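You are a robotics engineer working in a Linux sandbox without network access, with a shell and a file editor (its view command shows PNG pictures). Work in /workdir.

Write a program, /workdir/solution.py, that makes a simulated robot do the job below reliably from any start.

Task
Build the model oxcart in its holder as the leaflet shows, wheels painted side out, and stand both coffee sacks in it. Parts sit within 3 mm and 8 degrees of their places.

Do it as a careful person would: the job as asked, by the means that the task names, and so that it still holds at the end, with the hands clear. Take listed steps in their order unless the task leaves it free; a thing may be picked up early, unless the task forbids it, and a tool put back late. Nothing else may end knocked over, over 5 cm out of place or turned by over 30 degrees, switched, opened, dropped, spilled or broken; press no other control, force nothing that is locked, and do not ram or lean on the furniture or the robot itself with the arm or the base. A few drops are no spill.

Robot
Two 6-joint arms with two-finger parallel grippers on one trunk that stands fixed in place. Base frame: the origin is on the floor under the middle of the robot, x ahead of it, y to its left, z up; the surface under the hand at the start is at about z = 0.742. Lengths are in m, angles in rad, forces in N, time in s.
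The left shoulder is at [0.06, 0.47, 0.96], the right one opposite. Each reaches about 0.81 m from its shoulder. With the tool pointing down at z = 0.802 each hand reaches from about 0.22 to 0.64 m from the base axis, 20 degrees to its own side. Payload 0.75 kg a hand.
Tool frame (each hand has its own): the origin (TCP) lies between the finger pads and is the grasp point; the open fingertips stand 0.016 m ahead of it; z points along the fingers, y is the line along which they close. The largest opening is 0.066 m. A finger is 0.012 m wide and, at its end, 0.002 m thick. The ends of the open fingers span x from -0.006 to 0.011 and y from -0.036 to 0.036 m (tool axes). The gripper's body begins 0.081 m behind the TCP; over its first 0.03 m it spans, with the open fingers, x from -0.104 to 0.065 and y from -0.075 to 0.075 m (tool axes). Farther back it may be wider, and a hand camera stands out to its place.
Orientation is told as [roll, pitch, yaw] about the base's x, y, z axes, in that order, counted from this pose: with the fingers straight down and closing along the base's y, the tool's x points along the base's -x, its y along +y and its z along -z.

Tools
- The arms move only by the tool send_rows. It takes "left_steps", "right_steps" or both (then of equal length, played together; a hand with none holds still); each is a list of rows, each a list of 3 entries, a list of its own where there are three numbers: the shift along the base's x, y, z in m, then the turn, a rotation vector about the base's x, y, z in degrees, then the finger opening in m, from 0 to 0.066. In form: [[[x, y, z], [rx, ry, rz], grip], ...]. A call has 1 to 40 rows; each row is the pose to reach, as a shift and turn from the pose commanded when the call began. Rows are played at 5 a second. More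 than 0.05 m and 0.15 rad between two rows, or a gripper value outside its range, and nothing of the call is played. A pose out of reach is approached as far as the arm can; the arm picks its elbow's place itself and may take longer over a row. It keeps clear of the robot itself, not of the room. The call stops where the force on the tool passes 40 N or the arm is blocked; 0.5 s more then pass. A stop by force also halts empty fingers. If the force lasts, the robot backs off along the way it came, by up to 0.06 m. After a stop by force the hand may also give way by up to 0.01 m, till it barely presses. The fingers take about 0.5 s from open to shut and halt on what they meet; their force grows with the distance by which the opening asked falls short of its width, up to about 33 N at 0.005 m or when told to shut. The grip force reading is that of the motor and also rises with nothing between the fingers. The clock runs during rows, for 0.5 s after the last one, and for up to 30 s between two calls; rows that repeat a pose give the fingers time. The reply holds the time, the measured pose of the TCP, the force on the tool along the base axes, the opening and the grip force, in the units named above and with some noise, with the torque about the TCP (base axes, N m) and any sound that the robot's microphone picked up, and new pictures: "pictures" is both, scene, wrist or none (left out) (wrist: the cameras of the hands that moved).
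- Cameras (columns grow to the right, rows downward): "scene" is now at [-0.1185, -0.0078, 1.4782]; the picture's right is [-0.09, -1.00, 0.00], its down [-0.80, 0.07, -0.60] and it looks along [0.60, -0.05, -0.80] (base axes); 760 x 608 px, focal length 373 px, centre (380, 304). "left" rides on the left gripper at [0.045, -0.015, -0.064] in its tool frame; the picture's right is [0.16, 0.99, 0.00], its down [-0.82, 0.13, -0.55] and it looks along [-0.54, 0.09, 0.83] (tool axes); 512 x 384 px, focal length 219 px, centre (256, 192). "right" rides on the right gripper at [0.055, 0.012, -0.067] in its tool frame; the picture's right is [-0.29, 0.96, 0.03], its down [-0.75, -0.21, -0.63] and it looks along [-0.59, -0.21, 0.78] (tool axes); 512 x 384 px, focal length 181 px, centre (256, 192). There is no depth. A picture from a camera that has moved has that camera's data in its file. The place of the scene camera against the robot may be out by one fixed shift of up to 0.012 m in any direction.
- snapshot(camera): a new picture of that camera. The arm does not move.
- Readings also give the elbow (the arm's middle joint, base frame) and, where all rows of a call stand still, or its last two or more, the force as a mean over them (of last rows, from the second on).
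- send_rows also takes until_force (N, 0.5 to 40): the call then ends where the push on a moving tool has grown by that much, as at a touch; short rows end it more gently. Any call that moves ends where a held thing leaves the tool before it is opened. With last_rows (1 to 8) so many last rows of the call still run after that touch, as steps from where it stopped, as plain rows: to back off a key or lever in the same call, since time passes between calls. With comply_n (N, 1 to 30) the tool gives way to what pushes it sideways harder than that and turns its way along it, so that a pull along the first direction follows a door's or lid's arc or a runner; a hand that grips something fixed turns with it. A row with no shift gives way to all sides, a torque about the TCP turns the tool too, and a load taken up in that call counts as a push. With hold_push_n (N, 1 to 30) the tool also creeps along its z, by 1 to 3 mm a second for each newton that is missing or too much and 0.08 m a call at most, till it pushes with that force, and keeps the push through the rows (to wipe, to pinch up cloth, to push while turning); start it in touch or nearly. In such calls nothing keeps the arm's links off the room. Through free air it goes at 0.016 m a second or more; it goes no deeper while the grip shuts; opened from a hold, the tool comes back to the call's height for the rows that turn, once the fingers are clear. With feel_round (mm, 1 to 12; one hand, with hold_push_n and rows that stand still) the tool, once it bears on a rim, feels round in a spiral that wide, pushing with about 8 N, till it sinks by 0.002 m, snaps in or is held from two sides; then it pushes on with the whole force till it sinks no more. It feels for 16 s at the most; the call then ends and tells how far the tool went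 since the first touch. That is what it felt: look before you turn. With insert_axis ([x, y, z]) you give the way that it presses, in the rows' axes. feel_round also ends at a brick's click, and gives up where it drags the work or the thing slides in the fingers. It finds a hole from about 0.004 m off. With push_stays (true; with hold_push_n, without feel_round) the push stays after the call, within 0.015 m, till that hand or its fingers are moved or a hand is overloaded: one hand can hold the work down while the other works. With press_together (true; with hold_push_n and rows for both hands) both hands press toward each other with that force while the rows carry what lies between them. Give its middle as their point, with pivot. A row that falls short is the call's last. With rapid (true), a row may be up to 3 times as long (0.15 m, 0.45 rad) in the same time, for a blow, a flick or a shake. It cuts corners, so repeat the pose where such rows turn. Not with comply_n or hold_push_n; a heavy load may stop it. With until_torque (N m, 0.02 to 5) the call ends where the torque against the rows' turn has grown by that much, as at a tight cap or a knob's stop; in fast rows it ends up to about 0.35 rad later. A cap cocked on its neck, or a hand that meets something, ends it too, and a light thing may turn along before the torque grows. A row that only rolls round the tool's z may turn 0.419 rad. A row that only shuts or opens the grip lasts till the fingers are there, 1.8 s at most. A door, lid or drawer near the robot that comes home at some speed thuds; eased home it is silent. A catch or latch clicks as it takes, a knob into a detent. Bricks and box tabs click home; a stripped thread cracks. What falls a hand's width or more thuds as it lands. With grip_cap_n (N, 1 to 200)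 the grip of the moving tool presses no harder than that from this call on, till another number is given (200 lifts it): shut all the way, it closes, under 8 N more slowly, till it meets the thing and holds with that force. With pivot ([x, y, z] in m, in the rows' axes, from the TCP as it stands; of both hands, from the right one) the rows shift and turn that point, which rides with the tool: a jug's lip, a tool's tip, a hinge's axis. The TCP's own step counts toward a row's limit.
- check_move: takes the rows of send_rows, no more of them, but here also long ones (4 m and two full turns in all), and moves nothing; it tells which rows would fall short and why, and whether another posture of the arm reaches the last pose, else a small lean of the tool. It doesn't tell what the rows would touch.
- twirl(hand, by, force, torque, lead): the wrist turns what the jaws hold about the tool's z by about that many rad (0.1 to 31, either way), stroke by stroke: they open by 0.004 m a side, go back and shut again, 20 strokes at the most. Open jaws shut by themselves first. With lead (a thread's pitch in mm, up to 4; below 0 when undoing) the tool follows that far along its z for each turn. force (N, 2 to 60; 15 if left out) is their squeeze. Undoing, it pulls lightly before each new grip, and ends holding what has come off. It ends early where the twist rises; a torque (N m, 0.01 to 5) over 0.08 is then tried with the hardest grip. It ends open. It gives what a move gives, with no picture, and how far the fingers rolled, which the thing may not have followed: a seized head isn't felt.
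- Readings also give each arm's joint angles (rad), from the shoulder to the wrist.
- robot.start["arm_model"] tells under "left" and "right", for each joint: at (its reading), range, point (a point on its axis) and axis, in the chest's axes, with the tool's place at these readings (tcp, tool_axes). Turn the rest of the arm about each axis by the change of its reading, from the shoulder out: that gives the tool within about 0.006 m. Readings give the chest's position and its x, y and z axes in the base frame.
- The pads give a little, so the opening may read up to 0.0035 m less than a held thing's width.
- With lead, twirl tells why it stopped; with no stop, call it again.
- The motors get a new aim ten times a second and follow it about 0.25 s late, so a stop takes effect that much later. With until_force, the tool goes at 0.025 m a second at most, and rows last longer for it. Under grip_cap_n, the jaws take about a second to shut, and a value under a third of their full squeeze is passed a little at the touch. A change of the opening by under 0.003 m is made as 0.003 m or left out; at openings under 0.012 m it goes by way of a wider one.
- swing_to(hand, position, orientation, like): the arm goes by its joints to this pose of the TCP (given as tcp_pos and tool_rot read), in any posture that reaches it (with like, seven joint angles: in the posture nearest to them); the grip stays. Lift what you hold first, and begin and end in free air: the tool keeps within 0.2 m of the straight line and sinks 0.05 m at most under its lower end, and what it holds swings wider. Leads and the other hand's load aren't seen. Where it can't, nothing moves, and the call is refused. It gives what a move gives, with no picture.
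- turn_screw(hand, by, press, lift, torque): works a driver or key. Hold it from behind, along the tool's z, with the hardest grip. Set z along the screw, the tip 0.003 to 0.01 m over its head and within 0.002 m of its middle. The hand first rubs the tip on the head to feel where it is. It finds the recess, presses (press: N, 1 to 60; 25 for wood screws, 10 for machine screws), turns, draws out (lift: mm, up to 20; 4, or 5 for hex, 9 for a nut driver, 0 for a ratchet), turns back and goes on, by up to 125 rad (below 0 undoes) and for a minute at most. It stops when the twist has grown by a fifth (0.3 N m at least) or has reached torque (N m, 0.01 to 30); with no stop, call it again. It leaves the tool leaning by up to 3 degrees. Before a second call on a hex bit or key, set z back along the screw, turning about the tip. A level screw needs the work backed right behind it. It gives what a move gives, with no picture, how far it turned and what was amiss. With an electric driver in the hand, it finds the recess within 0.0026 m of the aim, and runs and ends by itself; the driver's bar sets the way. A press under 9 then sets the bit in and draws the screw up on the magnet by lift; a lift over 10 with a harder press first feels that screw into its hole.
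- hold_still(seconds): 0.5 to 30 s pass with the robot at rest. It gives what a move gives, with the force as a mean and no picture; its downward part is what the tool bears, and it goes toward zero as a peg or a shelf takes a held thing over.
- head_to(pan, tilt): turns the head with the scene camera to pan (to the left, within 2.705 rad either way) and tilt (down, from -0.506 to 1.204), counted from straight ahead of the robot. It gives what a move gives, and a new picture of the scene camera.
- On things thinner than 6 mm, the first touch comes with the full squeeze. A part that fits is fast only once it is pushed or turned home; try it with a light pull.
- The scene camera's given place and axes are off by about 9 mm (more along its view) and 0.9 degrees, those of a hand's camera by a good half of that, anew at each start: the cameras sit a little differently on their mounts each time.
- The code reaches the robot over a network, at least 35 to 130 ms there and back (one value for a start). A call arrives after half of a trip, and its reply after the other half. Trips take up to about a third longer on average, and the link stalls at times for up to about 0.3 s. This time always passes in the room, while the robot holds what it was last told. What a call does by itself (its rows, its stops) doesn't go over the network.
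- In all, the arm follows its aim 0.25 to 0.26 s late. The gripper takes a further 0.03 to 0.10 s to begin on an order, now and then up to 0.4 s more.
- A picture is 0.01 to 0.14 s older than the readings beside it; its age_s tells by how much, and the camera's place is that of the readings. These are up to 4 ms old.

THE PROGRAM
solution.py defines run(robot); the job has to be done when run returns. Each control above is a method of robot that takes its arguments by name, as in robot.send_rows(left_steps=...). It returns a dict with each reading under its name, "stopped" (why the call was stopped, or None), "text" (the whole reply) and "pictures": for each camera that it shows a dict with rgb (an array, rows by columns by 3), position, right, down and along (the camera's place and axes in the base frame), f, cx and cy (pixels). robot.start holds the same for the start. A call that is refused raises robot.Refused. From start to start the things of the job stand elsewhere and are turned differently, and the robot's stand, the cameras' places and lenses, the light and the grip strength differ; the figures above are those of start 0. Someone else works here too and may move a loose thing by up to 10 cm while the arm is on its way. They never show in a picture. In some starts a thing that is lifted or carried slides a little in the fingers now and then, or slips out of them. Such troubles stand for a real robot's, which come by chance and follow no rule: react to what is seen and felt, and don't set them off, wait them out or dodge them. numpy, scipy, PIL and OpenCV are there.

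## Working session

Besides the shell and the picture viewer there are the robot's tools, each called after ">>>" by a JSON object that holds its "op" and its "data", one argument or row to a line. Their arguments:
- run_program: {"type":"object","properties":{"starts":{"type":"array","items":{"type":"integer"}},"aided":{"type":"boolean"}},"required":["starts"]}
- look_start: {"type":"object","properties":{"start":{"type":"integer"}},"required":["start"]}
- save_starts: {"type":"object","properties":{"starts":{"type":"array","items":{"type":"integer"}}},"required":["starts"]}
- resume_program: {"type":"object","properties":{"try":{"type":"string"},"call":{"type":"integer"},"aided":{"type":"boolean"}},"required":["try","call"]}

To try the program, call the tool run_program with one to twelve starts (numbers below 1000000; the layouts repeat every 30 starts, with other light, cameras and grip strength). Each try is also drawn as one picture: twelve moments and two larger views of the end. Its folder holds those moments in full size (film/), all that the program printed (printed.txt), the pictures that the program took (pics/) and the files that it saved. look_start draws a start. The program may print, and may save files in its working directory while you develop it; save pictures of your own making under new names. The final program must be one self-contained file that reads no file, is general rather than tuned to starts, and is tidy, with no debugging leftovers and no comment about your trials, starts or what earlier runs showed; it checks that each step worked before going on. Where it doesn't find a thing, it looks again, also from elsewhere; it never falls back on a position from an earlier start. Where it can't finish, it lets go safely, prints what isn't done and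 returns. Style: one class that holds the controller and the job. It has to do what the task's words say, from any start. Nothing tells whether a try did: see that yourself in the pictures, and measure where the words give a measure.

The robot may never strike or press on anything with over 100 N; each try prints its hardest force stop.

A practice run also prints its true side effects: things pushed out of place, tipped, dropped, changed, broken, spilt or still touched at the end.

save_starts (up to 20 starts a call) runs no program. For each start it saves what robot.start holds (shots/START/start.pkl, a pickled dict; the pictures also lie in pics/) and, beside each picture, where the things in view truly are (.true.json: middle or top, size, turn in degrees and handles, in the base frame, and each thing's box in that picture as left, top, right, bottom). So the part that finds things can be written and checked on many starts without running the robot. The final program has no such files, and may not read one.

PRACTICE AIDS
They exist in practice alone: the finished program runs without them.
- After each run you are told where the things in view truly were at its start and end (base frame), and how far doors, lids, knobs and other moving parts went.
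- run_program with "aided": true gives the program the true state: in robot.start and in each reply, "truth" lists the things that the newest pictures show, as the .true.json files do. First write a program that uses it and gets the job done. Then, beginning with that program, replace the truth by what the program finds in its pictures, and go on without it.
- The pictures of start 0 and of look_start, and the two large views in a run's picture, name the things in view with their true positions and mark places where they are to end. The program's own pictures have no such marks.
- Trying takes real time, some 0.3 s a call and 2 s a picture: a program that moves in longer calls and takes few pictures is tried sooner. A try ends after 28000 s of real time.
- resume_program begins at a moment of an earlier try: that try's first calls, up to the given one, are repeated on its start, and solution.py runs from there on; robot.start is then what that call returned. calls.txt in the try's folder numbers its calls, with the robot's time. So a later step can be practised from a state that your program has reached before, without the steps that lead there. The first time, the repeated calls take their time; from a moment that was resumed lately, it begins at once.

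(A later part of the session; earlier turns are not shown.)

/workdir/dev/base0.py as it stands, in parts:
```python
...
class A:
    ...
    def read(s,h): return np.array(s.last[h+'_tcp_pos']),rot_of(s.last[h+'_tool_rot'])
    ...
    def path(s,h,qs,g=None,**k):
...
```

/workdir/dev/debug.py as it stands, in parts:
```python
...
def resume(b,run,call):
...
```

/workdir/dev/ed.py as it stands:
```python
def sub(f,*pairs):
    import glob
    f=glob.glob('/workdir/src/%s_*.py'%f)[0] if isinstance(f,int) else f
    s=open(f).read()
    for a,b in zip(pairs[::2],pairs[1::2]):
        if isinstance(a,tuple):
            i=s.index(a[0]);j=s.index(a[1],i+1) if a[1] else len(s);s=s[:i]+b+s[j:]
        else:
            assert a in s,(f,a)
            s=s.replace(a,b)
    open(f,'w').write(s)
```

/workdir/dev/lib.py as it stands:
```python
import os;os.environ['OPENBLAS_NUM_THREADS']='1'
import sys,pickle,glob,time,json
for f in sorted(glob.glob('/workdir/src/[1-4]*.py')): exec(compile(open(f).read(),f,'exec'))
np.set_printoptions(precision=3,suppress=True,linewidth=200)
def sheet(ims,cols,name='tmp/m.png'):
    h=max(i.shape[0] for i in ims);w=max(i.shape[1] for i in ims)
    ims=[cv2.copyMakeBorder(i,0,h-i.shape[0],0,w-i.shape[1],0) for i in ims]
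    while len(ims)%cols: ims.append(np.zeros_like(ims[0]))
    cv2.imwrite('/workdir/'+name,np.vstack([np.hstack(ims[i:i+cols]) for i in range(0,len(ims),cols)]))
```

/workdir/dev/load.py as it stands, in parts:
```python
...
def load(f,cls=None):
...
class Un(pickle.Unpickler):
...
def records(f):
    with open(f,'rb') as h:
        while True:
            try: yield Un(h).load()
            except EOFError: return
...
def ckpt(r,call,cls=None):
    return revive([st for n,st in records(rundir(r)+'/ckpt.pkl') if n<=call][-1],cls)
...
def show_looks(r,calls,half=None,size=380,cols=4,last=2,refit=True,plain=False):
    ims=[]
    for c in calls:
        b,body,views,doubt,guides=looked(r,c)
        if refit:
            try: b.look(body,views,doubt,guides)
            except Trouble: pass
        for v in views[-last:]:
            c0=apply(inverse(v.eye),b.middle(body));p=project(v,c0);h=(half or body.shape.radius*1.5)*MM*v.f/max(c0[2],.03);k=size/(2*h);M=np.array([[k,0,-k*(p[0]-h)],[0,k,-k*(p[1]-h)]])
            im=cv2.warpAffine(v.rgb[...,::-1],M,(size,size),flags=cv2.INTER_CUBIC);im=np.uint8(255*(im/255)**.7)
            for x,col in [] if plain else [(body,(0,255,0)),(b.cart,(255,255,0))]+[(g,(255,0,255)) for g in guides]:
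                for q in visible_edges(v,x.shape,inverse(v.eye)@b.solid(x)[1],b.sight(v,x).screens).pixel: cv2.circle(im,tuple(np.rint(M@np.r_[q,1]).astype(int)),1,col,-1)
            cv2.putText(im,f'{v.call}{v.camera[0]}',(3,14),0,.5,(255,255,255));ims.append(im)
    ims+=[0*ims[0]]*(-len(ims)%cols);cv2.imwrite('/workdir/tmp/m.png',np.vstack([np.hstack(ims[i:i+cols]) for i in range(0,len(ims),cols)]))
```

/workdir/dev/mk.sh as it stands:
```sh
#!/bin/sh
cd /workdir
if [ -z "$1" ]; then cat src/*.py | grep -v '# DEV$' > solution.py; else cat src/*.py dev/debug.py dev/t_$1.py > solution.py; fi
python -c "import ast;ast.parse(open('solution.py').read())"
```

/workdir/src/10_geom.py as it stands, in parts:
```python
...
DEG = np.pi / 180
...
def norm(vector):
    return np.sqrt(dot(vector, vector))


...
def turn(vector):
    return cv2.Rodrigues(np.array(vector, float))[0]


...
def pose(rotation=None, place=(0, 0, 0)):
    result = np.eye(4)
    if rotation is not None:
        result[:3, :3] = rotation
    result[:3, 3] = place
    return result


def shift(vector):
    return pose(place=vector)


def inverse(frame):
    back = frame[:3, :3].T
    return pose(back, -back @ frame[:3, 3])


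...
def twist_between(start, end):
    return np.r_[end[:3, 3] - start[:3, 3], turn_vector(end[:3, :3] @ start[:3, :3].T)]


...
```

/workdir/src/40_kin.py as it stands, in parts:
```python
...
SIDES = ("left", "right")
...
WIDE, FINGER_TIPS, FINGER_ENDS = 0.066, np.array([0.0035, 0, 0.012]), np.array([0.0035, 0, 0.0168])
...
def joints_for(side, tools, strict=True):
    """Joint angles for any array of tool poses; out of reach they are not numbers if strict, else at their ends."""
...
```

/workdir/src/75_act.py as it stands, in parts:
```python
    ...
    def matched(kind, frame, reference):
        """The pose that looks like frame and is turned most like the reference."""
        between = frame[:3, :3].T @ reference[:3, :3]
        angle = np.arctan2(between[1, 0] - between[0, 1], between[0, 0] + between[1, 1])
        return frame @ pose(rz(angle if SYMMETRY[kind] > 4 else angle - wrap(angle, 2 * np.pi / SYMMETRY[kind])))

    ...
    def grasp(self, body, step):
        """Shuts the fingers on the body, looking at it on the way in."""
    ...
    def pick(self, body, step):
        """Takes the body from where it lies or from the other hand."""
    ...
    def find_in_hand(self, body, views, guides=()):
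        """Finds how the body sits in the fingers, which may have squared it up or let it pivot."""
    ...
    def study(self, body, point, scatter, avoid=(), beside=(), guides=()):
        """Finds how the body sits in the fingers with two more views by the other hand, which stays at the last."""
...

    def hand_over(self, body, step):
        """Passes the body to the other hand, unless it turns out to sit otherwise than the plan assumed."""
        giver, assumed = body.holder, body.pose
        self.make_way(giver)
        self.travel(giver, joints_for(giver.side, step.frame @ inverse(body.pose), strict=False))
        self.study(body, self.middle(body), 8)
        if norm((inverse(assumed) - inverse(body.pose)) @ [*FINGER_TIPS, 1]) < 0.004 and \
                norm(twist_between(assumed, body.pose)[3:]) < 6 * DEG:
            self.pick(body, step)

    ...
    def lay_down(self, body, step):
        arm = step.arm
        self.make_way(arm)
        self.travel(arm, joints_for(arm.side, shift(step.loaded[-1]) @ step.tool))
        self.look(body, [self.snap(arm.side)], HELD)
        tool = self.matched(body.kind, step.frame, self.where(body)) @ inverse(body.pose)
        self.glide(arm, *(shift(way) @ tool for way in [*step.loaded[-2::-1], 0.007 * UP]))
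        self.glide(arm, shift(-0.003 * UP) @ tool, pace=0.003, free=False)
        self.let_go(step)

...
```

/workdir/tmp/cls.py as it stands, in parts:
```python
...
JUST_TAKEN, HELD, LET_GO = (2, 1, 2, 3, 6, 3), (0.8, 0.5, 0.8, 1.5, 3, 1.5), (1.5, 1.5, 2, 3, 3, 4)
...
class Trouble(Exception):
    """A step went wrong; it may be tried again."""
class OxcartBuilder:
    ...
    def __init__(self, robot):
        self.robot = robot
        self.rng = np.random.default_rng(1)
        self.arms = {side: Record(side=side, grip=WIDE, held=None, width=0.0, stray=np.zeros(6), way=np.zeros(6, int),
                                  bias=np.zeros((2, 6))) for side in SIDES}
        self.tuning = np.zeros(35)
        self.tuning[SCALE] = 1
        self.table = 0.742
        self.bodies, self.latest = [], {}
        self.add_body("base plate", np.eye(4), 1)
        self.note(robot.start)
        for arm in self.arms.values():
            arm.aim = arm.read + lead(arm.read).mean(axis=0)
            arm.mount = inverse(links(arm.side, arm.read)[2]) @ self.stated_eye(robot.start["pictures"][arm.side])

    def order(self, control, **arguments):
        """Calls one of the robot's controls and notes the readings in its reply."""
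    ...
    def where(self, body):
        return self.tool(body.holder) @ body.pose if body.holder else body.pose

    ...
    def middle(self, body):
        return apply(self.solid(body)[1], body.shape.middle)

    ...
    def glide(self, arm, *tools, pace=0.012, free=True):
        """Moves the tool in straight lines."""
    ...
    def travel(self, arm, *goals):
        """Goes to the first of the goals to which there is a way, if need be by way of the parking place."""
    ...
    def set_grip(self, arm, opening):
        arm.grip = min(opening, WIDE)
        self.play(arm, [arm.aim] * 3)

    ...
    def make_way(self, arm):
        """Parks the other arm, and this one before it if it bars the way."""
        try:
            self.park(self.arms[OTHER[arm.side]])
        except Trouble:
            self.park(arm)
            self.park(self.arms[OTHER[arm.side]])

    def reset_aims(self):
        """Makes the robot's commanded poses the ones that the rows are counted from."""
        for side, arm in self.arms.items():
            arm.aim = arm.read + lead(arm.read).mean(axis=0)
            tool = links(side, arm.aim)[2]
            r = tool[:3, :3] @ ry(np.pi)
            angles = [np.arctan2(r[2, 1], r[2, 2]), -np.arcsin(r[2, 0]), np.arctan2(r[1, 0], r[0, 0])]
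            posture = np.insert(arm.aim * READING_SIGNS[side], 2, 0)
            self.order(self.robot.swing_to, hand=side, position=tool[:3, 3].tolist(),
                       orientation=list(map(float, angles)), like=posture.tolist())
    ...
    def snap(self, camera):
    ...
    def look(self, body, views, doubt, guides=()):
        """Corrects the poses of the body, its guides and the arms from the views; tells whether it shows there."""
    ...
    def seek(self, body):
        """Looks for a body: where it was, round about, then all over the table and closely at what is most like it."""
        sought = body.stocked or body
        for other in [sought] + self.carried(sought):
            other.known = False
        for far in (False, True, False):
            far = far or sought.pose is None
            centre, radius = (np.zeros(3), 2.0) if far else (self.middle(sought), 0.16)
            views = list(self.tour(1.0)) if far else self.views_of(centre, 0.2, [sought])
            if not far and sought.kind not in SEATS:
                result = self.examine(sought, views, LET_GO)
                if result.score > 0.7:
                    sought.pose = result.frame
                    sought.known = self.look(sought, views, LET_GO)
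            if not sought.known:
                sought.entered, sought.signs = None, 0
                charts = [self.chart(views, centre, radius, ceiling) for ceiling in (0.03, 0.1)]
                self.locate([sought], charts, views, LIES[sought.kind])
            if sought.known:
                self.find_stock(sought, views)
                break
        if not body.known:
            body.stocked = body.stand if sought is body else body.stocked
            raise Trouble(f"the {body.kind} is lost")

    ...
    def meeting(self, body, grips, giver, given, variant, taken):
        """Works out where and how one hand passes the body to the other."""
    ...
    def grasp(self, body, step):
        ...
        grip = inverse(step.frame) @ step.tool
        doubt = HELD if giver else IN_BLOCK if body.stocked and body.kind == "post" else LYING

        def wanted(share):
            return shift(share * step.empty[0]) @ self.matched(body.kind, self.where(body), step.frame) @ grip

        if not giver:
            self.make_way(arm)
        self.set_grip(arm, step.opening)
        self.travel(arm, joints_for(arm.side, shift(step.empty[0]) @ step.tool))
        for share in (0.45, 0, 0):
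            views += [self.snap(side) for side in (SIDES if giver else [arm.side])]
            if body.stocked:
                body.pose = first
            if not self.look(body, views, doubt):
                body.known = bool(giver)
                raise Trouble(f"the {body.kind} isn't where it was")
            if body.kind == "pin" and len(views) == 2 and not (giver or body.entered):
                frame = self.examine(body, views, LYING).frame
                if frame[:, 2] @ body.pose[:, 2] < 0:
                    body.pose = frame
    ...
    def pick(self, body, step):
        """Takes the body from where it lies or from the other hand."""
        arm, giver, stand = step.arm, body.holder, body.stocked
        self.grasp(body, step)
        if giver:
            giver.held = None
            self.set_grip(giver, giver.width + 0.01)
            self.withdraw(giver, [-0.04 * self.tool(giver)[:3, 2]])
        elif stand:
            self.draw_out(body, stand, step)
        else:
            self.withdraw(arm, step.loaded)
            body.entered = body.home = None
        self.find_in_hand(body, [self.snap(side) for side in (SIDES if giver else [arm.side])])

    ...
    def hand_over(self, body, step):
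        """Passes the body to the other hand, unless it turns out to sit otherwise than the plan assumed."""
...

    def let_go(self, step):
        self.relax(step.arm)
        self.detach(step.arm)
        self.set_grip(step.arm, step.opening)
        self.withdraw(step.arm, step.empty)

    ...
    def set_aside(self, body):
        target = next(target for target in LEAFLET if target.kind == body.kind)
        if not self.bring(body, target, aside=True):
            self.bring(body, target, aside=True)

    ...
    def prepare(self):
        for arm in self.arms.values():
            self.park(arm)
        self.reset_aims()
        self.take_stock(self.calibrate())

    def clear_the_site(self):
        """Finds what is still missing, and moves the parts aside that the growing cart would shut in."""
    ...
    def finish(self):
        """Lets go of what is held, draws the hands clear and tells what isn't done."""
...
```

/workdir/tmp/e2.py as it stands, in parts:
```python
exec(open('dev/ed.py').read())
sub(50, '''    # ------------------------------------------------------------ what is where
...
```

```bash
cd /workdir && cat > dev/pics.py <<'EOF'
# pics.py RUN_START FROM TO [crop]: montage of the program's own pictures
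import sys,glob,json,cv2,numpy as np,os
r,s=sys.argv[1].split('_');d=f'/workdir/runs/{r}_start{s}/pics/'
fs=sorted((int(os.path.basename(f).split('_')[0]),f) for f in glob.glob(d+'*.png'))
fs=[(n,f) for n,f in fs if int(sys.argv[2])<=n<=int(sys.argv[3])];T=[]
for n,f in fs:
    im=cv2.imread(f);j=json.load(open(f[:-3]+'json'));print(n,f.split('_')[-1][0],j['position'],j['along'])
    if len(sys.argv)>4 and 'scene' not in f: im=im[60:270,116:396]
    im=cv2.resize(im,(320,240));cv2.putText(im,os.path.basename(f)[:-4],(3,14),0,.5,(255,255,255),1);T.append(im)
while len(T)%4: T.append(T[0]*0)
cv2.imwrite('/workdir/tmp/m.png',np.vstack([np.hstack(T[i:i+4]) for i in range(0,len(T),4)]))
EOF
ls runs/030_start230/pics | grep png | sort -n | sed -n 34,70p | tr '\n' ' '; python dev/pics.py 030_230 125 175 c
```

```text
084_right.png 089_right.png 091_right.png 095_right.png 099_right.png 102_right.png 110_right.png 112_right.png 115_right.png 125_left.png 127_left.png 130_left.png 136_right.png 138_right.png 140_right.png 143_right.png 145_right.png 148_right.png 159_left.png 161_left.png 163_left.png 168_right.png 170_right.png 172_right.png 177_left.png 179_left.png 181_left.png 183_left.png 186_left.png 188_left.png 190_left.png 192_left.png 194_left.png 196_left.png 199_left.png 201_left.png 203_left.png 125 l [0.5268, 0.0652, 0.9365] [-0.287, -0.8325, -0.4738]
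127 l [0.4414, 0.009, 0.9537] [-0.0793, -0.6136, -0.7857]
130 l [0.375, -0.0999, 0.9419] [0.1677, 0.2458, -0.9547]
136 r [0.5141, -0.2315, 0.8835] [0.2029, 0.8995, -0.3869]
138 r [0.4588, -0.1277, 0.9218] [0.3451, 0.5682, -0.7471]
140 r [0.3977, -0.0773, 0.8987] [0.7968, -0.2343, -0.5571]
143 r [0.4697, -0.1112, 0.9071] [0.2682, 0.0401, -0.9626]
145 r [0.4576, -0.1074, 0.9026] [0.2575, -0.0094, -0.9663]
148 r [0.4972, -0.117, 0.826] [-0.2051, 0.9198, -0.3344]
159 l [0.5134, 0.0425, 0.9607] [-0.272, -0.062, -0.9603]
161 l [0.4657, 0.002, 0.9757] [-0.0629, 0.1222, -0.9905]
163 l [0.3255, -0.0791, 0.9422] [0.6998, 0.3883, -0.5996]
168 r [0.487, -0.2134, 0.8873] [0.2768, 0.8212, -0.4989]
170 r [0.4332, -0.1039, 0.9276] [0.0778, 0.5269, -0.8463]
172 r [0.3302, -0.0637, 0.8746] [0.4429, -0.4234, -0.7903]
```

View /workdir/tmp/m.png

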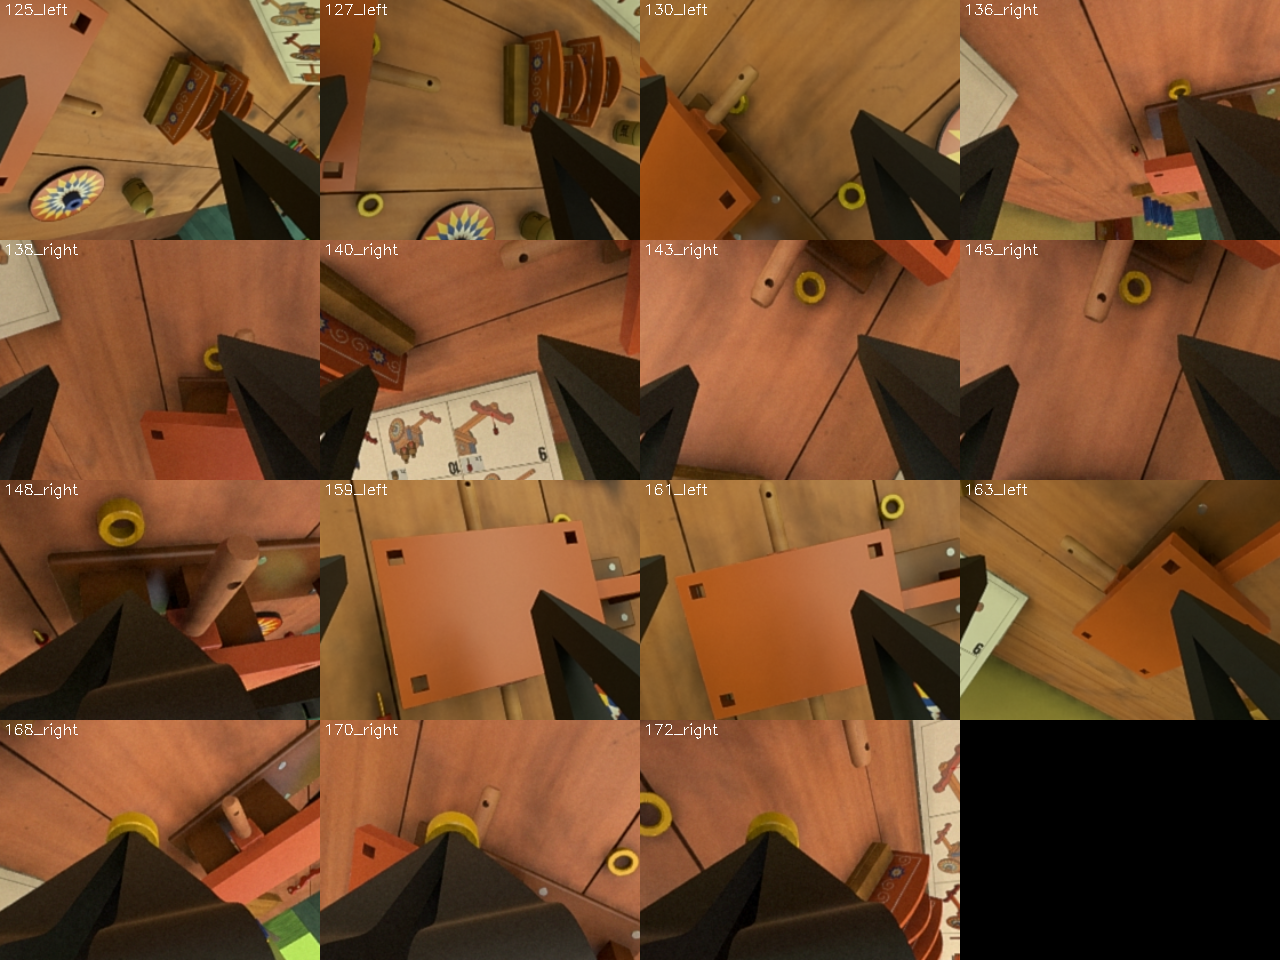

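```bash
cd /workdir && cat > tmp/e3.py <<'EOF'
exec(open('dev/ed.py').read())
sub(75, '''    def let_go(self, step):
''', '''    def wears_ring(self, arm):
        """Whether something sits round the shut, empty fingers, so that they don't open."""
        if not arm.held and arm.gap < 0.007:
            self.set_grip(arm, 0.014)
        return not arm.held and arm.gap < 0.007

    def pull_off(self, collar, wearer):
        """The other hand takes a collar that has stuck on the fingertips."""
        wearer.held, wearer.width = collar, 0.0
        collar.pose, collar.holder, collar.known = shift(FINGER_ENDS - 0.0035 * Z), wearer, True
        self.set_grip(wearer, 0)
        for _ in range(3):
            grips = self.grips(collar)
            step = min((self.meeting(collar, grips, SIDES.index(wearer.side), -1, variant, grip)
                        for variant in (0, 6) for grip in np.argsort(grips.costs[:-1])[:6]), key=lambda way: way.cost)
            if np.isfinite(step.cost):
                self.hand_over(collar, step)
            if not wearer.held:
                return
        raise Trouble("the collar sticks on the fingers")

    def let_go(self, step):
''',
'self.set_grip(giver, giver.width + 0.01)', 'self.set_grip(giver, giver.width + 0.01 if giver.width else 0)',
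'''        self.set_grip(arm, step.opening)
        self.travel(arm, joints_for(arm.side, shift(step.empty[0]) @ step.tool))
''','''        self.set_grip(arm, step.opening)
        if arm.gap < step.opening / 2:
            raise Trouble("the fingers don't open")
        self.travel(arm, joints_for(arm.side, shift(step.empty[0]) @ step.tool))
''')
sub(65, '''        sought = body.stocked or body
''', '''        for arm in self.arms.values():
            if body.kind == "collar" and self.wears_ring(arm):
                return self.pull_off(body, arm)
        sought = body.stocked or body
''')
EOF
python tmp/e3.py; cat > dev/t_short.py <<'EOF'
def test(b):
    global LIMIT,UNTIL
    LIMIT,UNTIL=4,330
    b.prepare();b.clear_the_site()
EOF
dev/mk.sh short; grep -n "" runs/030_start230/calls.txt | sed -n 136,150p | cut -d: -f2 | tr '\n' ';'
```

```text
136 368.8 s send_rows;137 374.4 s send_rows;138 374.5 s snapshot;139 378.7 s send_rows;140 378.9 s snapshot;141 385.4 s send_rows;142 385.5 s snapshot;143 397.8 s send_rows;144 399.8 s send_rows;145 403.9 s send_rows;146 404.1 s snapshot;147 408.1 s send_rows;148 408.2 s snapshot;149 411.2 s send_rows;150 411.3 s snapshot;
```

>>> {"op": "run_program", "data": {
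  "starts": [230],
  "aided": true
}}

```text
start 230: the program ran to its end; ended at 362 s after 149 calls; force stops 0; side effects: none; picture: runs/031_start230/film.png
truly, at the start (base frame, m): painted wheel middle [0.323, 0.132, 0.746], turned -117.0 degrees; axle collar middle [0.59, -0.025, 0.739], turned 136.0 degrees; painted wheel middle [0.308, -0.17, 0.746], turned 4.0 degrees; grooved post middle [0.498, 0.427, 0.784], turned 109.0 degrees; grooved post middle [0.513, 0.383, 0.784], turned 109.0 degrees; grooved post middle [0.529, 0.339, 0.784], turned 109.0 degrees; grooved post middle [0.544, 0.296, 0.784], turned 114.0 degrees; linchpin middle [0.48, 0.177, 0.74], turned 168.0 degrees; linchpin middle [0.54, 0.078, 0.74], turned -174.0 degrees; side board middle [0.498, -0.205, 0.769], turned 19.0 degrees; side board middle [0.521, -0.275, 0.769], turned 19.0 degrees; end board middle [0.509, -0.24, 0.769], turned -161.0 degrees; end board middle [0.533, -0.31, 0.769], turned -161.0 degrees; ox yoke middle [0.34, 0.394, 0.745], turned -148.0 degrees; little coffee sack middle [0.328, -0.284, 0.768], turned 10.0 degrees; little coffee sack middle [0.493, -0.459, 0.768], turned -90.0 degrees
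truly, at the end (base frame, m): painted wheel middle [0.323, 0.132, 0.746], turned -117.0 degrees; axle collar middle [0.329, -0.068, 0.739], turned -176.0 degrees; painted wheel middle [0.308, -0.17, 0.746], turned 4.0 degrees; axle collar middle [0.281, -0.095, 0.739], turned 35.0 degrees; grooved post middle [0.498, 0.427, 0.784], turned 109.0 degrees; grooved post middle [0.513, 0.383, 0.784], turned 109.0 degrees; grooved post middle [0.529, 0.339, 0.784], turned 109.0 degrees; grooved post middle [0.544, 0.296, 0.784], turned 114.0 degrees; side board middle [0.498, -0.205, 0.769], turned 19.0 degrees; side board middle [0.521, -0.275, 0.769], turned 19.0 degrees; end board middle [0.509, -0.24, 0.769], turned -161.0 degrees; end board middle [0.533, -0.31, 0.769], turned -161.0 degrees; ox yoke middle [0.34, 0.394, 0.745], turned -148.0 degrees; little coffee sack middle [0.328, -0.284, 0.768], turned 10.0 degrees; little coffee sack middle [0.493, -0.459, 0.768], turned -90.0 degrees; cart chassis middle [0.396, 0.011, 0.797], turned -86.0 degrees
co~ (drag)co~ time
calls 149 clock 361 real 404 wait 233 cpu 171
```

```bash
cd /workdir && grep -E "PLAN|DRAG|SEEK|TROUBLE|DONE" runs/031_start230/log.txt | cut -c1-160; python - <<'EOF'
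exec(open('/workdir/dev/load.py').read())
print([n for n,_ in records('/workdir/runs/031_start230/ckpt.pkl')])
EOF
cat > dev/t_ring.py <<'EOF'
def test(b):
    global LIMIT,UNTIL
    LIMIT,UNTIL=4,3000
    ns=[]
    with open('/workdir/runs/031_start230/ckpt.pkl','rb') as f:
        try:
            while True: ns.append(Un(f).load()[0])
        except EOFError: pass
    resume(b,'031_start230',max(n for n in ns if n<125))
    b.arms['right'].grip=0;b.arms['right'].width=0.0
    for a in b.arms.values(): a.held=None
    b.reset_aims()
    cs=sorted((x for x in b.bodies if x.kind=='collar'),key=lambda x:-x.pose[0,3])
    cs[1].pose[:2,3]=[0.359,-0.065];cs[0].known=False
    b.set_aside(cs[0]);b.finish()
EOF
dev/mk.sh ring
```

```text
[67 143s] PLAN 2 collar aside pR-44>lR-44>pL11>fL-79 [586.1, -30.6, 735.1]
[83 196s] PLAN 2 collar aside lR-50>pL11>fL-79 [587.4, -33.3, 767.2]
[90 212s] DONE collar
[90 212s] DRAG collar dR-40 [476.5, -39.1, 734.8] [-7.8, -44.3, 0.0]
[120 306s] SEEK collar True ([472.6, -79.8, 735.1], [-0.0, -0.0, 1.0]) []
[120 306s] PLAN 2 collar aside pR22>lR22>pL22>fL-68 [472.6, -79.8, 735.1]
[142 346s] PLAN 2 collar aside lR33>pL11>fL-79 [509.5, -129.0, 744.8]
[149 361s] DONE collar
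[67, 83, 90, 120, 142]
```

>>> {"op": "resume_program", "data": {
  "try": "030_start230",
  "call": 127,
  "aided": true
}}

```text
start 230: the program ran to its end; ended at 430 s after 40 calls; force stops 0; side effects: cart collar is still touched; picture: runs/032_start230/film.png
truly, at the start (base frame, m): painted wheel middle [0.323, 0.132, 0.746], turned -117.0 degrees; axle collar middle [0.59, -0.025, 0.739], turned 136.0 degrees; painted wheel middle [0.308, -0.17, 0.746], turned 4.0 degrees; grooved post middle [0.498, 0.427, 0.784], turned 109.0 degrees; grooved post middle [0.513, 0.383, 0.784], turned 109.0 degrees; grooved post middle [0.529, 0.339, 0.784], turned 109.0 degrees; grooved post middle [0.544, 0.296, 0.784], turned 114.0 degrees; linchpin middle [0.48, 0.177, 0.74], turned 168.0 degrees; linchpin middle [0.54, 0.078, 0.74], turned -174.0 degrees; side board middle [0.498, -0.205, 0.769], turned 19.0 degrees; side board middle [0.521, -0.275, 0.769], turned 19.0 degrees; end board middle [0.509, -0.24, 0.769], turned -161.0 degrees; end board middle [0.533, -0.31, 0.769], turned -161.0 degrees; ox yoke middle [0.34, 0.394, 0.745], turned -148.0 degrees; little coffee sack middle [0.328, -0.284, 0.768], turned 10.0 degrees; little coffee sack middle [0.493, -0.459, 0.768], turned -90.0 degrees
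truly, at the end (base frame, m): painted wheel middle [0.319, 0.196, 0.746], turned -113.0 degrees; axle collar middle [0.356, -0.067, 0.739], turned 157.0 degrees; painted wheel middle [0.308, -0.17, 0.746], turned 4.0 degrees; axle collar middle [0.343, -0.506, 1.084], turned -95.0 degrees; grooved post middle [0.498, 0.427, 0.784], turned 109.0 degrees; grooved post middle [0.513, 0.383, 0.784], turned 109.0 degrees; grooved post middle [0.529, 0.339, 0.784], turned 109.0 degrees; grooved post middle [0.544, 0.296, 0.784], turned 114.0 degrees; side board middle [0.498, -0.205, 0.769], turned 19.0 degrees; side board middle [0.521, -0.275, 0.769], turned 19.0 degrees; end board middle [0.509, -0.24, 0.769], turned -161.0 degrees; end board middle [0.533, -0.31, 0.769], turned -161.0 degrees; ox yoke middle [0.34, 0.394, 0.745], turned -148.0 degrees; little coffee sack middle [0.328, -0.284, 0.768], turned 10.0 degrees; little coffee sack middle [0.493, -0.459, 0.768], turned -90.0 degrees; post block middle [0.495, 0.352, 0.747], turned -71.0 degrees
co~ Not done: wheel, wheel, collar, collar, pin, pin, post, post, post, post, side board, side board, end board, end board, yoke, pin, sack, sack.
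calls 160 clock 430 real 122 wait 119 cpu 4
```

```bash
cd /workdir && cut -c1-200 runs/032_start230/log.txt; cut -c1-110 runs/032_start230/moves.txt; python dev/pics.py 032_230 1 999 c
```

```text
[124 352s]   gap 0.6 of 0.0
[130 368s]   look coll 0.96/0.61 lC110:1.0 lC278:0.8 lC99:0.9 lC259:0.8 rC66:0.9 rC0:0.0 d [-0.3, 0.0, 0.3, 0.5, 0.8, 0.2] w [1.2, -0.1, -0.6]
[135 381s]   look coll 0.98/0.67 lC125:1.0 lC0:0.0 rC68:1.0 rC0:0.0 d [0.2, 0.1, -0.9, -1.5, 4.9, 0.4] w [0.8, -1.3, 0.2]
[138 383s]   look coll 0.97/0.68 rC68:1.0 rC0:0.0 lC138:1.0 lC0:0.0 rC68:1.0 rC0:0.0 d [0.1, -0.1, -0.2, -1.0, -0.5, 0.7] w [-0.0, -0.2, -0.1]
[142 387s]   look coll 0.96/0.67 rC68:1.0 rC0:0.0 lC151:0.9 lC0:0.0 rC68:1.0 rC0:0.0 d [0.0, -0.0, -0.1, -0.3, -0.6, 0.7] w [-0.0, -0.0, -0.3]
[143 388s]   gap 19.3 of 20.1
[144 390s]   gap 0.8 of 0.0
[147 392s]   look coll 0.93/0.63 lC124:0.9 lC0:0.0 rC48:1.0 rC0:0.0 d [0.0, 0.0, -0.0, -0.0, -0.0, -0.2] w [0.0, -0.1, -0.1]
[147 392s] SEEK collar True ([3.6, -0.1, 16.4], [-0.1, 0.0, -1.0]) [(0.94, 171)]
[147 392s] PLAN 2 collar aside lL-4>pL22>fL-68 [367.1, 79.1, 918.1]
[148 395s] !! send_rows stopped in row 5 (left hand): the held thing left the tool; the commanded pose is now the measured one ['stopped in row 5 (left hand): the held thing left the tool; the command
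[154 416s]   look coll 0.08/0.06 lC44:0.1 lC0:0.0 d [0.0, 0.0, 0.0, 0.0, 0.0, 0.0] w [0.0, 0.0, 0.0]
[159 426s] DONE collar
125 r col go [-85.6, 181.1, 124.2] err [-1.0, -0.1, -3.8] q [1.9, 2.8, 1.4, -5.9, -6.5, 0.7] lag [0.6, -34.8, 
126 l - go [46.7, -358.2, -133.2] err [-1.2, -1.6, 0.6] q [-7.0, -1.5, -0.4, 9.7, -4.0, -9.2] lag [4.6, -2.9, 
128 l - go [-18.9, -19.8, 5.6] err [-0.8, 0.6, -0.8] q [1.9, -1.3, 2.0, -12.9, -0.3, 8.4] lag [-3.9, -3.4, -16
133 l - go [34.6, 27.3, -69.2] err [1.9, 2.8, -0.1] q [9.4, -4.8, 0.6, 9.4, -6.8, -0.9] lag [-6.9, -1.0, -15.1
136 l - 0.008 True go [-5.4, -25.3, 2.0] err [0.8, -0.9, -1.8] q [0.5, 6.2, -10.2, 8.6, -2.5, 1.5] lag [-4.4, 
139 l - 0.008 True go [-2.6, -16.9, 5.8] err [-0.0, -0.8, -2.1] q [-2.2, 3.1, -0.3, -2.3, -5.3, 3.9] lag [-1.9
140 l - 0.008 True go [0.0, 0.8, 2.1] err [0.1, -0.9, 0.2] q [-2.4, -1.5, -0.3, -2.5, -4.3, 6.0] lag [1.8, -27
145 r - 0.008 False go [-4.5, -38.7, 9.2] err [-20.1, 15.1, -4.0] q [43.9, 10.8, -10.2, 2.1, -10.9, 5.1] lag [
151 l col go [-56.9, 393.9, 176.9] err [-1.0, 0.5, 0.9] q [4.6, -4.6, 1.1, -3.3, 0.4, 2.6] lag [-2.2, -14.4, -
152 r - go [-63.5, -516.2, 116.2] err [-1.3, 0.8, 1.4] q [2.2, -10.4, 5.0, 0.0, -4.6, 1.0] lag [-4.8, -8.5, -7
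153 l col go [43.2, -287.2, -315.1] err [-0.8, -0.0, 0.4] q [-2.0, -1.9, 1.7, 2.1, 1.1, -4.3] lag [-0.6, -4.3,
155 l col 0.012 True go [0.8, 0.0, -28.4] err [-0.1, 0.2, 1.2] q [0.5, -2.8, -0.6, -1.7, 5.1, 5.7] lag [2.0, -
156 l col 0.003 False go [0.1, -0.2, -11.2] err [0.5, 0.2, 3.2] q [0.9, -7.6, -1.3, -0.4, 9.5, 4.5] lag [1.6, 
159 l - 0.008 False go [-2.6, -0.3, 39.9] err [1.0, -0.7, -0.9] q [-0.5, 4.6, -4.0, 2.1, -1.4, -2.7] lag [-1.5
160 l - go [-42.8, 279.4, 309.4] err [-1.0, -0.9, 1.5] q [-2.0, -4.4, -1.3, -1.2, 3.7, -4.0] lag [4.4, -14.3, 
164 l [0.3181, 0.1999, 0.9988] [0.8345, -0.422, -0.3543]
166 l [0.2903, 0.1693, 0.9948] [0.9434, -0.2416, -0.2272]
167 r [0.3684, 0.041, 0.9714] [0.4584, 0.5904, -0.6643]
172 l [0.4403, 0.2219, 0.8573] [-0.38, -0.5697, 0.7288]
173 r [0.3684, 0.041, 0.9714] [0.4583, 0.5904, -0.6643]
175 l [0.4291, 0.2031, 0.8611] [-0.2916, -0.6608, 0.6917]
176 r [0.3684, 0.041, 0.9714] [0.4583, 0.5904, -0.6643]
179 l [0.4274, 0.1852, 0.8674] [-0.2994, -0.66, 0.6891]
180 r [0.3684, 0.041, 0.9714] [0.4583, 0.5904, -0.6643]
184 l [0.4082, 0.159, 0.8717] [-0.3529, -0.6288, 0.6929]
185 r [0.346, 0.017, 0.9768] [0.4337, 0.6023, -0.6701]
193 l [0.3246, 0.2208, 0.8495] [0.6485, 0.2357, -0.7238]
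```

View /workdir/tmp/m.png

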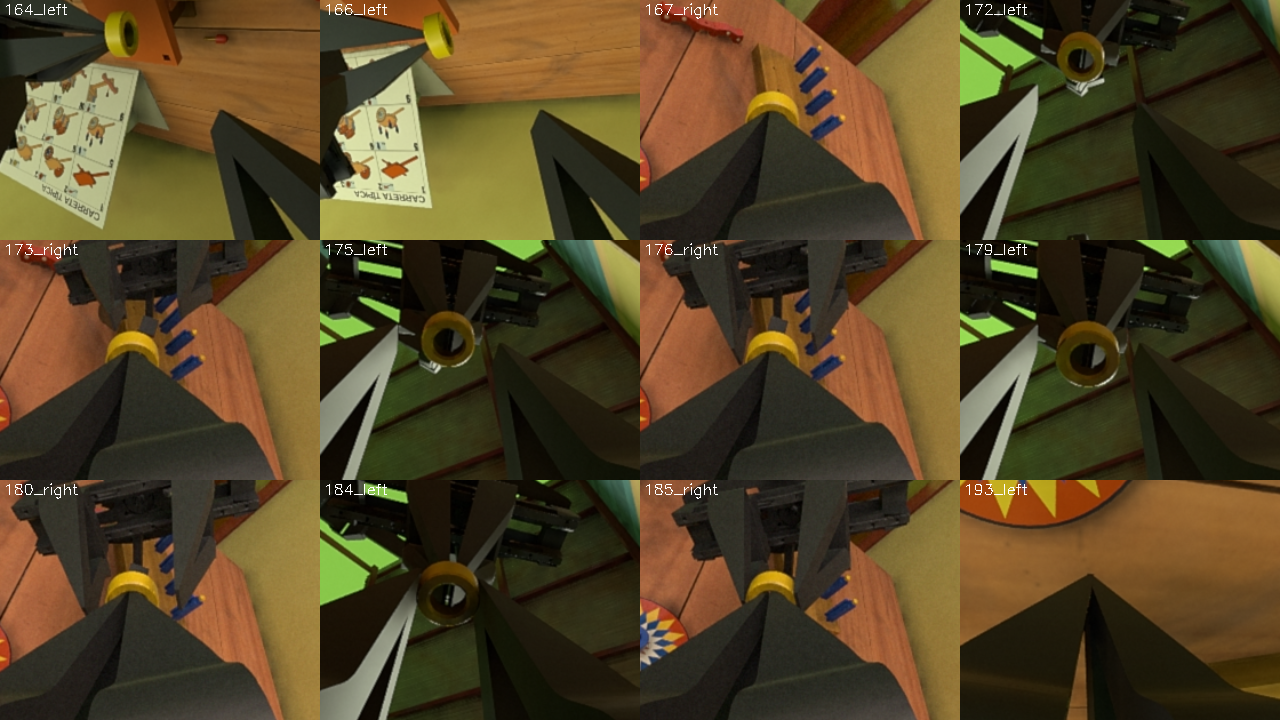

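```bash
cd /workdir && python - <<'EOF'
import cv2,numpy as np
T=[]
for f,(x,y) in (('164_left',(222,92)),('166_left',(220,90)),('172_left',(222,110)),('175_left',(228,148)),('179_left',(228,160)),('184_left',(228,158)),('167_right',(232,155)),('185_right',(232,155))):
    im=cv2.imread(f'runs/032_start230/pics/{f}.png')[y-40:y+40,x-40:x+40];im=np.uint8(255*(im/255.)**0.6);T.append(cv2.resize(im,(320,320),interpolation=cv2.INTER_CUBIC))
cv2.imwrite('tmp/m.png',np.vstack([np.hstack(T[:4]),np.hstack(T[4:])]))
exec(open('/workdir/dev/load.py').read())
for n,st,body,views,*_ in records('/workdir/runs/032_start230/looks.pkl'): print(n,np.round(body.pose[:3,3]*1e3,1),np.round(body.pose[:3,2],2))
EOF
grep -h "DRAG collar" runs/0[12]*/log.txt | wc -l; grep -A1 "DRAG collar" runs/02[3-9]*/log.txt | grep DRAG | cut -c1-140
```

```text
130 [ 3.8  0.2 14.1] [ 0.06 -0.04  1.  ]
135 [ 3.5  0.2 14.5] [ 0.07 -0.05  1.  ]
138 [ 3.7  0.3 13.6] [ 0.16 -0.02  0.99]
142 [ 3.8  0.2 13.4] [ 0.15 -0.    0.99]
147 [ 3.5 -0.1 16.5] [-0.06  0.01 -1.  ]
154 [ 3.6 -0.1 16.4] [-0.06  0.01 -1.  ]
15
runs/024_start31/log.txt:[137 326s] DRAG collar dR31 [571.2, -8.7, 732.5] [23.5, -8.6, 0.0]
runs/024_start31/log.txt:[165 416s] DRAG collar dR-36!4 [586.6, -11.6, 733.3] [12.5, -21.7, 0.0]
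runs/024_start31/log.txt:[192 500s] DRAG collar dR-33 [596.6, -31.5, 733.0] [-23.5, 8.6, 0.0]
runs/024_start31/log.txt:[219 580s] DRAG collar dR25!5 [572.2, -24.5, 732.9] [12.5, -21.7, 0.0]
runs/024_start31/log.txt:[245 658s] DRAG collar dR25 [581.5, -40.6, 733.2] [7.8, -44.3, 0.0]
runs/025_start58/log.txt:[114 256s] DRAG collar dR12 [548.4, -399.1, 748.9] [-110.0, 0.0, 0.0]
runs/026_start50/log.txt:[89 199s] DRAG collar dR-39 [478.0, -39.7, 733.3] [-7.8, -44.3, 0.0]
runs/026_start52/log.txt:[67 142s] DRAG collar dL38 [623.1, 36.9, 740.3] [35.0, 60.6, 0.0]
runs/028_start115/log.txt:[67 137s] DRAG collar dR-33 [487.2, 36.9, 733.3] [12.2, -68.9, 0.0]
runs/028_start119/log.txt:[67 142s] DRAG collar dR-55 [433.4, 17.2, 755.5] [-19.1, -108.3, 0.0]
runs/028_start121/log.txt:[170 403s] DRAG collar dR-34 [572.0, -7.3, 732.3] [19.2, -16.1, 0.0]
runs/029_start129/log.txt:[67 143s] DRAG collar dR-36!3 [659.6, -139.6, 730.5] [-12.2, -68.9, 0.0]
runs/029_start129/log.txt:[241 517s] DRAG collar dL31 [402.8, 47.9, 731.6] [-55.0, 95.3, 0.0]
```

View /workdir/tmp/m.png

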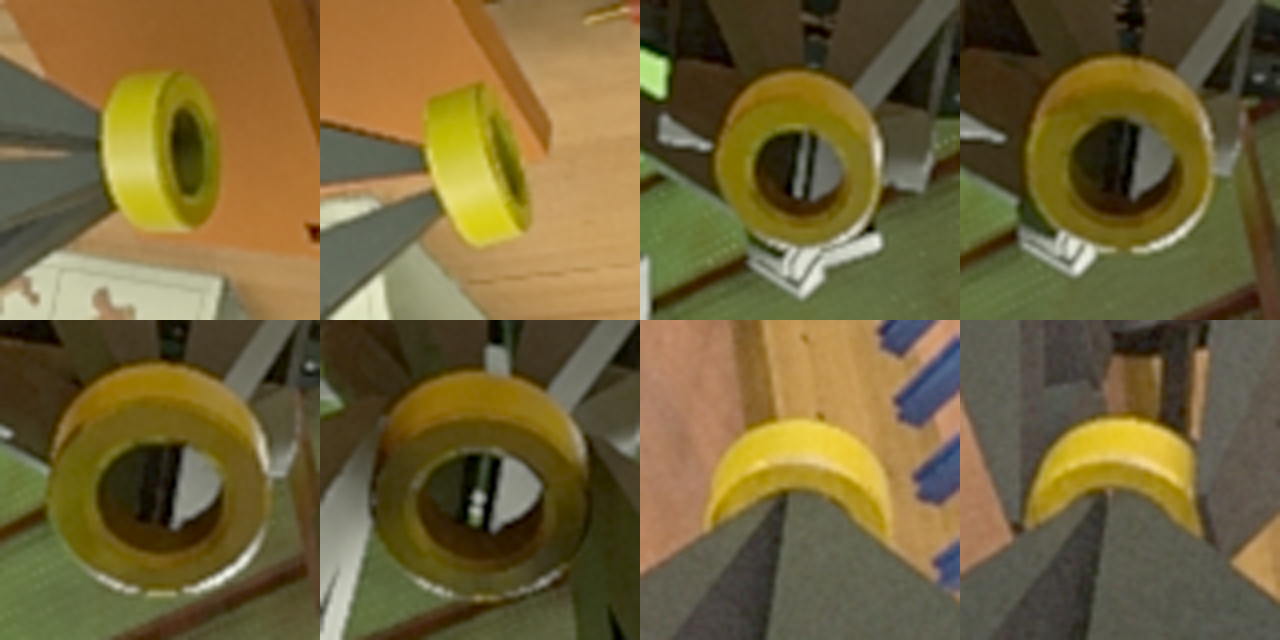

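```bash
cd /workdir && cat > tmp/e4.py <<'EOF'
exec(open('dev/ed.py').read())
sub(75, ('    def pull_off(self', '    def let_go(self'), '''    def pull_off(self, collar, wearer):
        """The other hand holds a collar that has stuck on the fingertips, and these twist themselves out of it."""
        wearer.held, wearer.width = collar, 0.0
        collar.pose, collar.holder, collar.known = shift(FINGER_ENDS - 0.003 * Z), wearer, True
        self.set_grip(wearer, 0)
        grips = self.grips(collar)
        step = min((self.meeting(collar, grips, SIDES.index(wearer.side), -1, 0, grip)
                    for grip in np.argsort(grips.costs[:-1])[:6]), key=lambda meeting: meeting.cost)
        if np.isfinite(step.cost):
            self.present(collar, step)
            self.grasp(collar, step)
            wearer.held, start = None, self.tool(wearer) @ shift(FINGER_ENDS)
            for swing in (50 * Z, 30 * X, 30 * Y):
                self.glide(wearer, *(start @ pose(turn(k * swing * DEG), -back * Z) @ shift(-FINGER_ENDS)
                                     for k, back in ((1, 0.005), (-1, 0.012), (0, 0.02))), pace=0.004, free=False)
                if not self.wears_ring(wearer):
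                    return self.find_in_hand(collar, [self.snap(side) for side in SIDES])
                self.set_grip(wearer, 0)
            self.let_go(step)
            collar.known = False
        raise Trouble("the collar sticks on the fingers")

''',
'self.set_grip(giver, giver.width + 0.01 if giver.width else 0)', 'self.set_grip(giver, giver.width + 0.01)',
('    def hand_over(self', '    def wears_ring'), '''    def present(self, body, step):
        """Holds the body out for the other hand, which looks it over."""
        self.make_way(body.holder)
        self.travel(body.holder, joints_for(body.holder.side, step.frame @ inverse(body.pose), strict=False))
        self.study(body, self.middle(body), 8)

    def hand_over(self, body, step):
        """Passes the body to the other hand, unless it turns out to sit otherwise than the plan assumed."""
        assumed = body.pose
        self.present(body, step)
        if (norm((inverse(assumed) - inverse(body.pose)) @ [*FINGER_TIPS, 1]) < 0.004
                and norm(twist_between(assumed, body.pose)[3:]) < 6 * DEG):
            self.pick(body, step)

''',
'''        self.look(body, [self.snap(arm.side)], HELD)
        tool = self.matched(body.kind, step.frame, self.where(body)) @ inverse(body.pose)
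''','''        if not self.look(body, [self.snap(arm.side)], HELD) and arm.gap < 0.001:
            raise Trouble(f"the {body.kind} has slipped out")
        tool = self.matched(body.kind, step.frame, self.where(body)) @ inverse(body.pose)
''')
EOF
python tmp/e4.py; sed -n '/def present/,/def lay_down/p' src/75_act.py | head -70; dev/mk.sh ring
```

```text
    def present(self, body, step):
        """Holds the body out for the other hand, which looks it over."""
        self.make_way(body.holder)
        self.travel(body.holder, joints_for(body.holder.side, step.frame @ inverse(body.pose), strict=False))
        self.study(body, self.middle(body), 8)

    def hand_over(self, body, step):
        """Passes the body to the other hand, unless it turns out to sit otherwise than the plan assumed."""
        assumed = body.pose
        self.present(body, step)
        if (norm((inverse(assumed) - inverse(body.pose)) @ [*FINGER_TIPS, 1]) < 0.004
                and norm(twist_between(assumed, body.pose)[3:]) < 6 * DEG):
            self.pick(body, step)

    def wears_ring(self, arm):
        """Whether something sits round the shut, empty fingers, so that they don't open."""
        if not arm.held and arm.gap < 0.007:
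            self.set_grip(arm, 0.014)
        return not arm.held and arm.gap < 0.007

    def pull_off(self, collar, wearer):
        """The other hand holds a collar that has stuck on the fingertips, and these twist themselves out of it."""
        wearer.held, wearer.width = collar, 0.0
        collar.pose, collar.holder, collar.known = shift(FINGER_ENDS - 0.003 * Z), wearer, True
        self.set_grip(wearer, 0)
        grips = self.grips(collar)
        step = min((self.meeting(collar, grips, SIDES.index(wearer.side), -1, 0, grip)
                    for grip in np.argsort(grips.costs[:-1])[:6]), key=lambda meeting: meeting.cost)
        if np.isfinite(step.cost):
            self.present(collar, step)
            self.grasp(collar, step)
            wearer.held, start = None, self.tool(wearer) @ shift(FINGER_ENDS)
            for swing in (50 * Z, 30 * X, 30 * Y):
                self.glide(wearer, *(start @ pose(turn(k * swing * DEG), -back * Z) @ shift(-FINGER_ENDS)
                                     for k, back in ((1, 0.005), (-1, 0.012), (0, 0.02))), pace=0.004, free=False)
                if not self.wears_ring(wearer):
                    return self.find_in_hand(collar, [self.snap(side) for side in SIDES])
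                self.set_grip(wearer, 0)
            self.let_go(step)
            collar.known = False
        raise Trouble("the collar sticks on the fingers")

    def let_go(self, step):
        self.relax(step.arm)
        self.detach(step.arm)
        self.set_grip(step.arm, step.opening)
        self.withdraw(step.arm, step.empty)

    def lay_down(self, body, step):
```

>>> {"op": "resume_program", "data": {
  "try": "030_start230",
  "call": 127,
  "aided": true
}}

```text
start 230: the program ran to its end; ended at 427 s after 39 calls; force stops 1, the hardest at 40 N; side effects: none; picture: runs/033_start230/film.png
truly, at the start (base frame, m): painted wheel middle [0.323, 0.132, 0.746], turned -117.0 degrees; axle collar middle [0.59, -0.025, 0.739], turned 136.0 degrees; painted wheel middle [0.308, -0.17, 0.746], turned 4.0 degrees; grooved post middle [0.498, 0.427, 0.784], turned 109.0 degrees; grooved post middle [0.513, 0.383, 0.784], turned 109.0 degrees; grooved post middle [0.529, 0.339, 0.784], turned 109.0 degrees; grooved post middle [0.544, 0.296, 0.784], turned 114.0 degrees; linchpin middle [0.48, 0.177, 0.74], turned 168.0 degrees; linchpin middle [0.54, 0.078, 0.74], turned -174.0 degrees; side board middle [0.498, -0.205, 0.769], turned 19.0 degrees; side board middle [0.521, -0.275, 0.769], turned 19.0 degrees; end board middle [0.509, -0.24, 0.769], turned -161.0 degrees; end board middle [0.533, -0.31, 0.769], turned -161.0 degrees; ox yoke middle [0.34, 0.394, 0.745], turned -148.0 degrees; little coffee sack middle [0.328, -0.284, 0.768], turned 10.0 degrees; little coffee sack middle [0.493, -0.459, 0.768], turned -90.0 degrees
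truly, at the end (base frame, m): painted wheel middle [0.323, 0.132, 0.746], turned -117.0 degrees; axle collar middle [0.356, -0.067, 0.739], turned 157.0 degrees; painted wheel middle [0.308, -0.17, 0.746], turned 4.0 degrees; axle collar middle [0.375, 0.229, 0.739], turned -113.0 degrees; grooved post middle [0.498, 0.427, 0.784], turned 109.0 degrees; grooved post middle [0.513, 0.383, 0.784], turned 109.0 degrees; grooved post middle [0.529, 0.339, 0.784], turned 109.0 degrees; grooved post middle [0.544, 0.296, 0.784], turned 114.0 degrees; side board middle [0.498, -0.205, 0.769], turned 19.0 degrees; side board middle [0.521, -0.275, 0.769], turned 19.0 degrees; end board middle [0.509, -0.24, 0.769], turned -161.0 degrees; end board middle [0.533, -0.31, 0.769], turned -161.0 degrees; ox yoke middle [0.34, 0.394, 0.745], turned -148.0 degrees; little coffee sack middle [0.328, -0.284, 0.768], turned 10.0 degrees; little coffee sack middle [0.493, -0.459, 0.768], turned -90.0 degrees; post block middle [0.495, 0.352, 0.747], turned -71.0 degrees
Setback: out of reach.
co~* Not done: wheel, wheel, collar, collar, pin, pin, post, post, post, post, side board, side board, end board, end board, yoke, pin, sack, sack.
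calls 159 clock 427 real 104 wait 102 cpu 4
```

```bash
cd /workdir && cut -c1-200 runs/033_start230/log.txt; cut -c1-190 runs/033_start230/moves.txt | grep False
```

```text
[124 352s]   gap 0.6 of 0.0
[130 369s]   look coll 0.95/0.59 lC106:1.0 lC299:0.8 lC98:0.9 lC216:0.8 rC67:1.0 rC0:0.0 d [-0.4, -0.1, 0.8, 0.5, 0.4, 0.1] w [1.6, 0.4, -1.0]
[135 381s]   look coll 0.97/0.66 lC122:1.0 lC0:0.0 rC68:1.0 rC0:0.0 d [0.4, 0.1, -0.7, -1.9, 2.3, 0.4] w [0.8, -1.0, 0.2]
[138 383s]   look coll 0.96/0.65 rC68:1.0 rC0:0.0 lC138:0.9 lC0:0.0 rC68:1.0 rC0:0.0 d [0.2, 0.0, -0.5, -0.5, -0.1, 0.3] w [-0.9, 0.0, 0.5]
[142 387s]   look coll 0.96/0.65 rC68:1.0 rC0:0.0 lC150:0.9 lC0:0.0 rC68:1.0 rC0:0.0 d [0.1, 0.0, -0.2, -0.2, -0.5, 0.1] w [0.1, -0.2, -0.3]
[143 389s]   gap 19.3 of 20.1
[143 389s] SEEK collar True ([2.8, 0.0, 17.0], [0.0, -0.0, -1.0]) [(0.95, 271)]
[143 389s] TROUBLE out of reach
[144 390s]   gap 19.3 of 20.1
[146 390s]   look coll 0.94/0.65 lC124:0.9 lC0:0.0 rC47:1.0 rC0:0.0 d [-0.0, -0.0, 0.1, 0.1, -0.2, -0.6] w [0.0, -0.2, -0.1]
[146 390s] PLAN 2 collar aside lL1>pL22>fL-68 [391.1, 101.8, 917.9]
[147 393s] !! send_rows stopped in row 7 (right hand): the force on the tool passed its limit at 40 N (the readings are from after the stop); the commanded pose is now the measured one ['stopped in ro
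[153 414s]   look coll 0.87/0.53 lC122:0.9 lC0:0.0 d [1.3, 0.1, 4.3, -2.5, -4.9, 0.1] w [-1.4, 0.1, -4.3]
[158 423s] DONE collar
155 l col 0.003 False go [-1.5, 0.1, -10.6] err [0.2, 0.0, 3.5] q [-0.2, -7.8, -1.3, 2.7, 9.9, -3.8] lag [-2.9, 2.9, -1.4, -3.6, -10.2, 4.7] 011001
158 l - 0.008 False go [0.5, 0.1, 40.0] err [0.5, -0.8, 0.5] q [-0.8, 0.7, -3.8, -0.1, 2.7, 0.3] lag [2.5, -28.4, -11.2, 2.1, -1.4, -3.6] 100110
```

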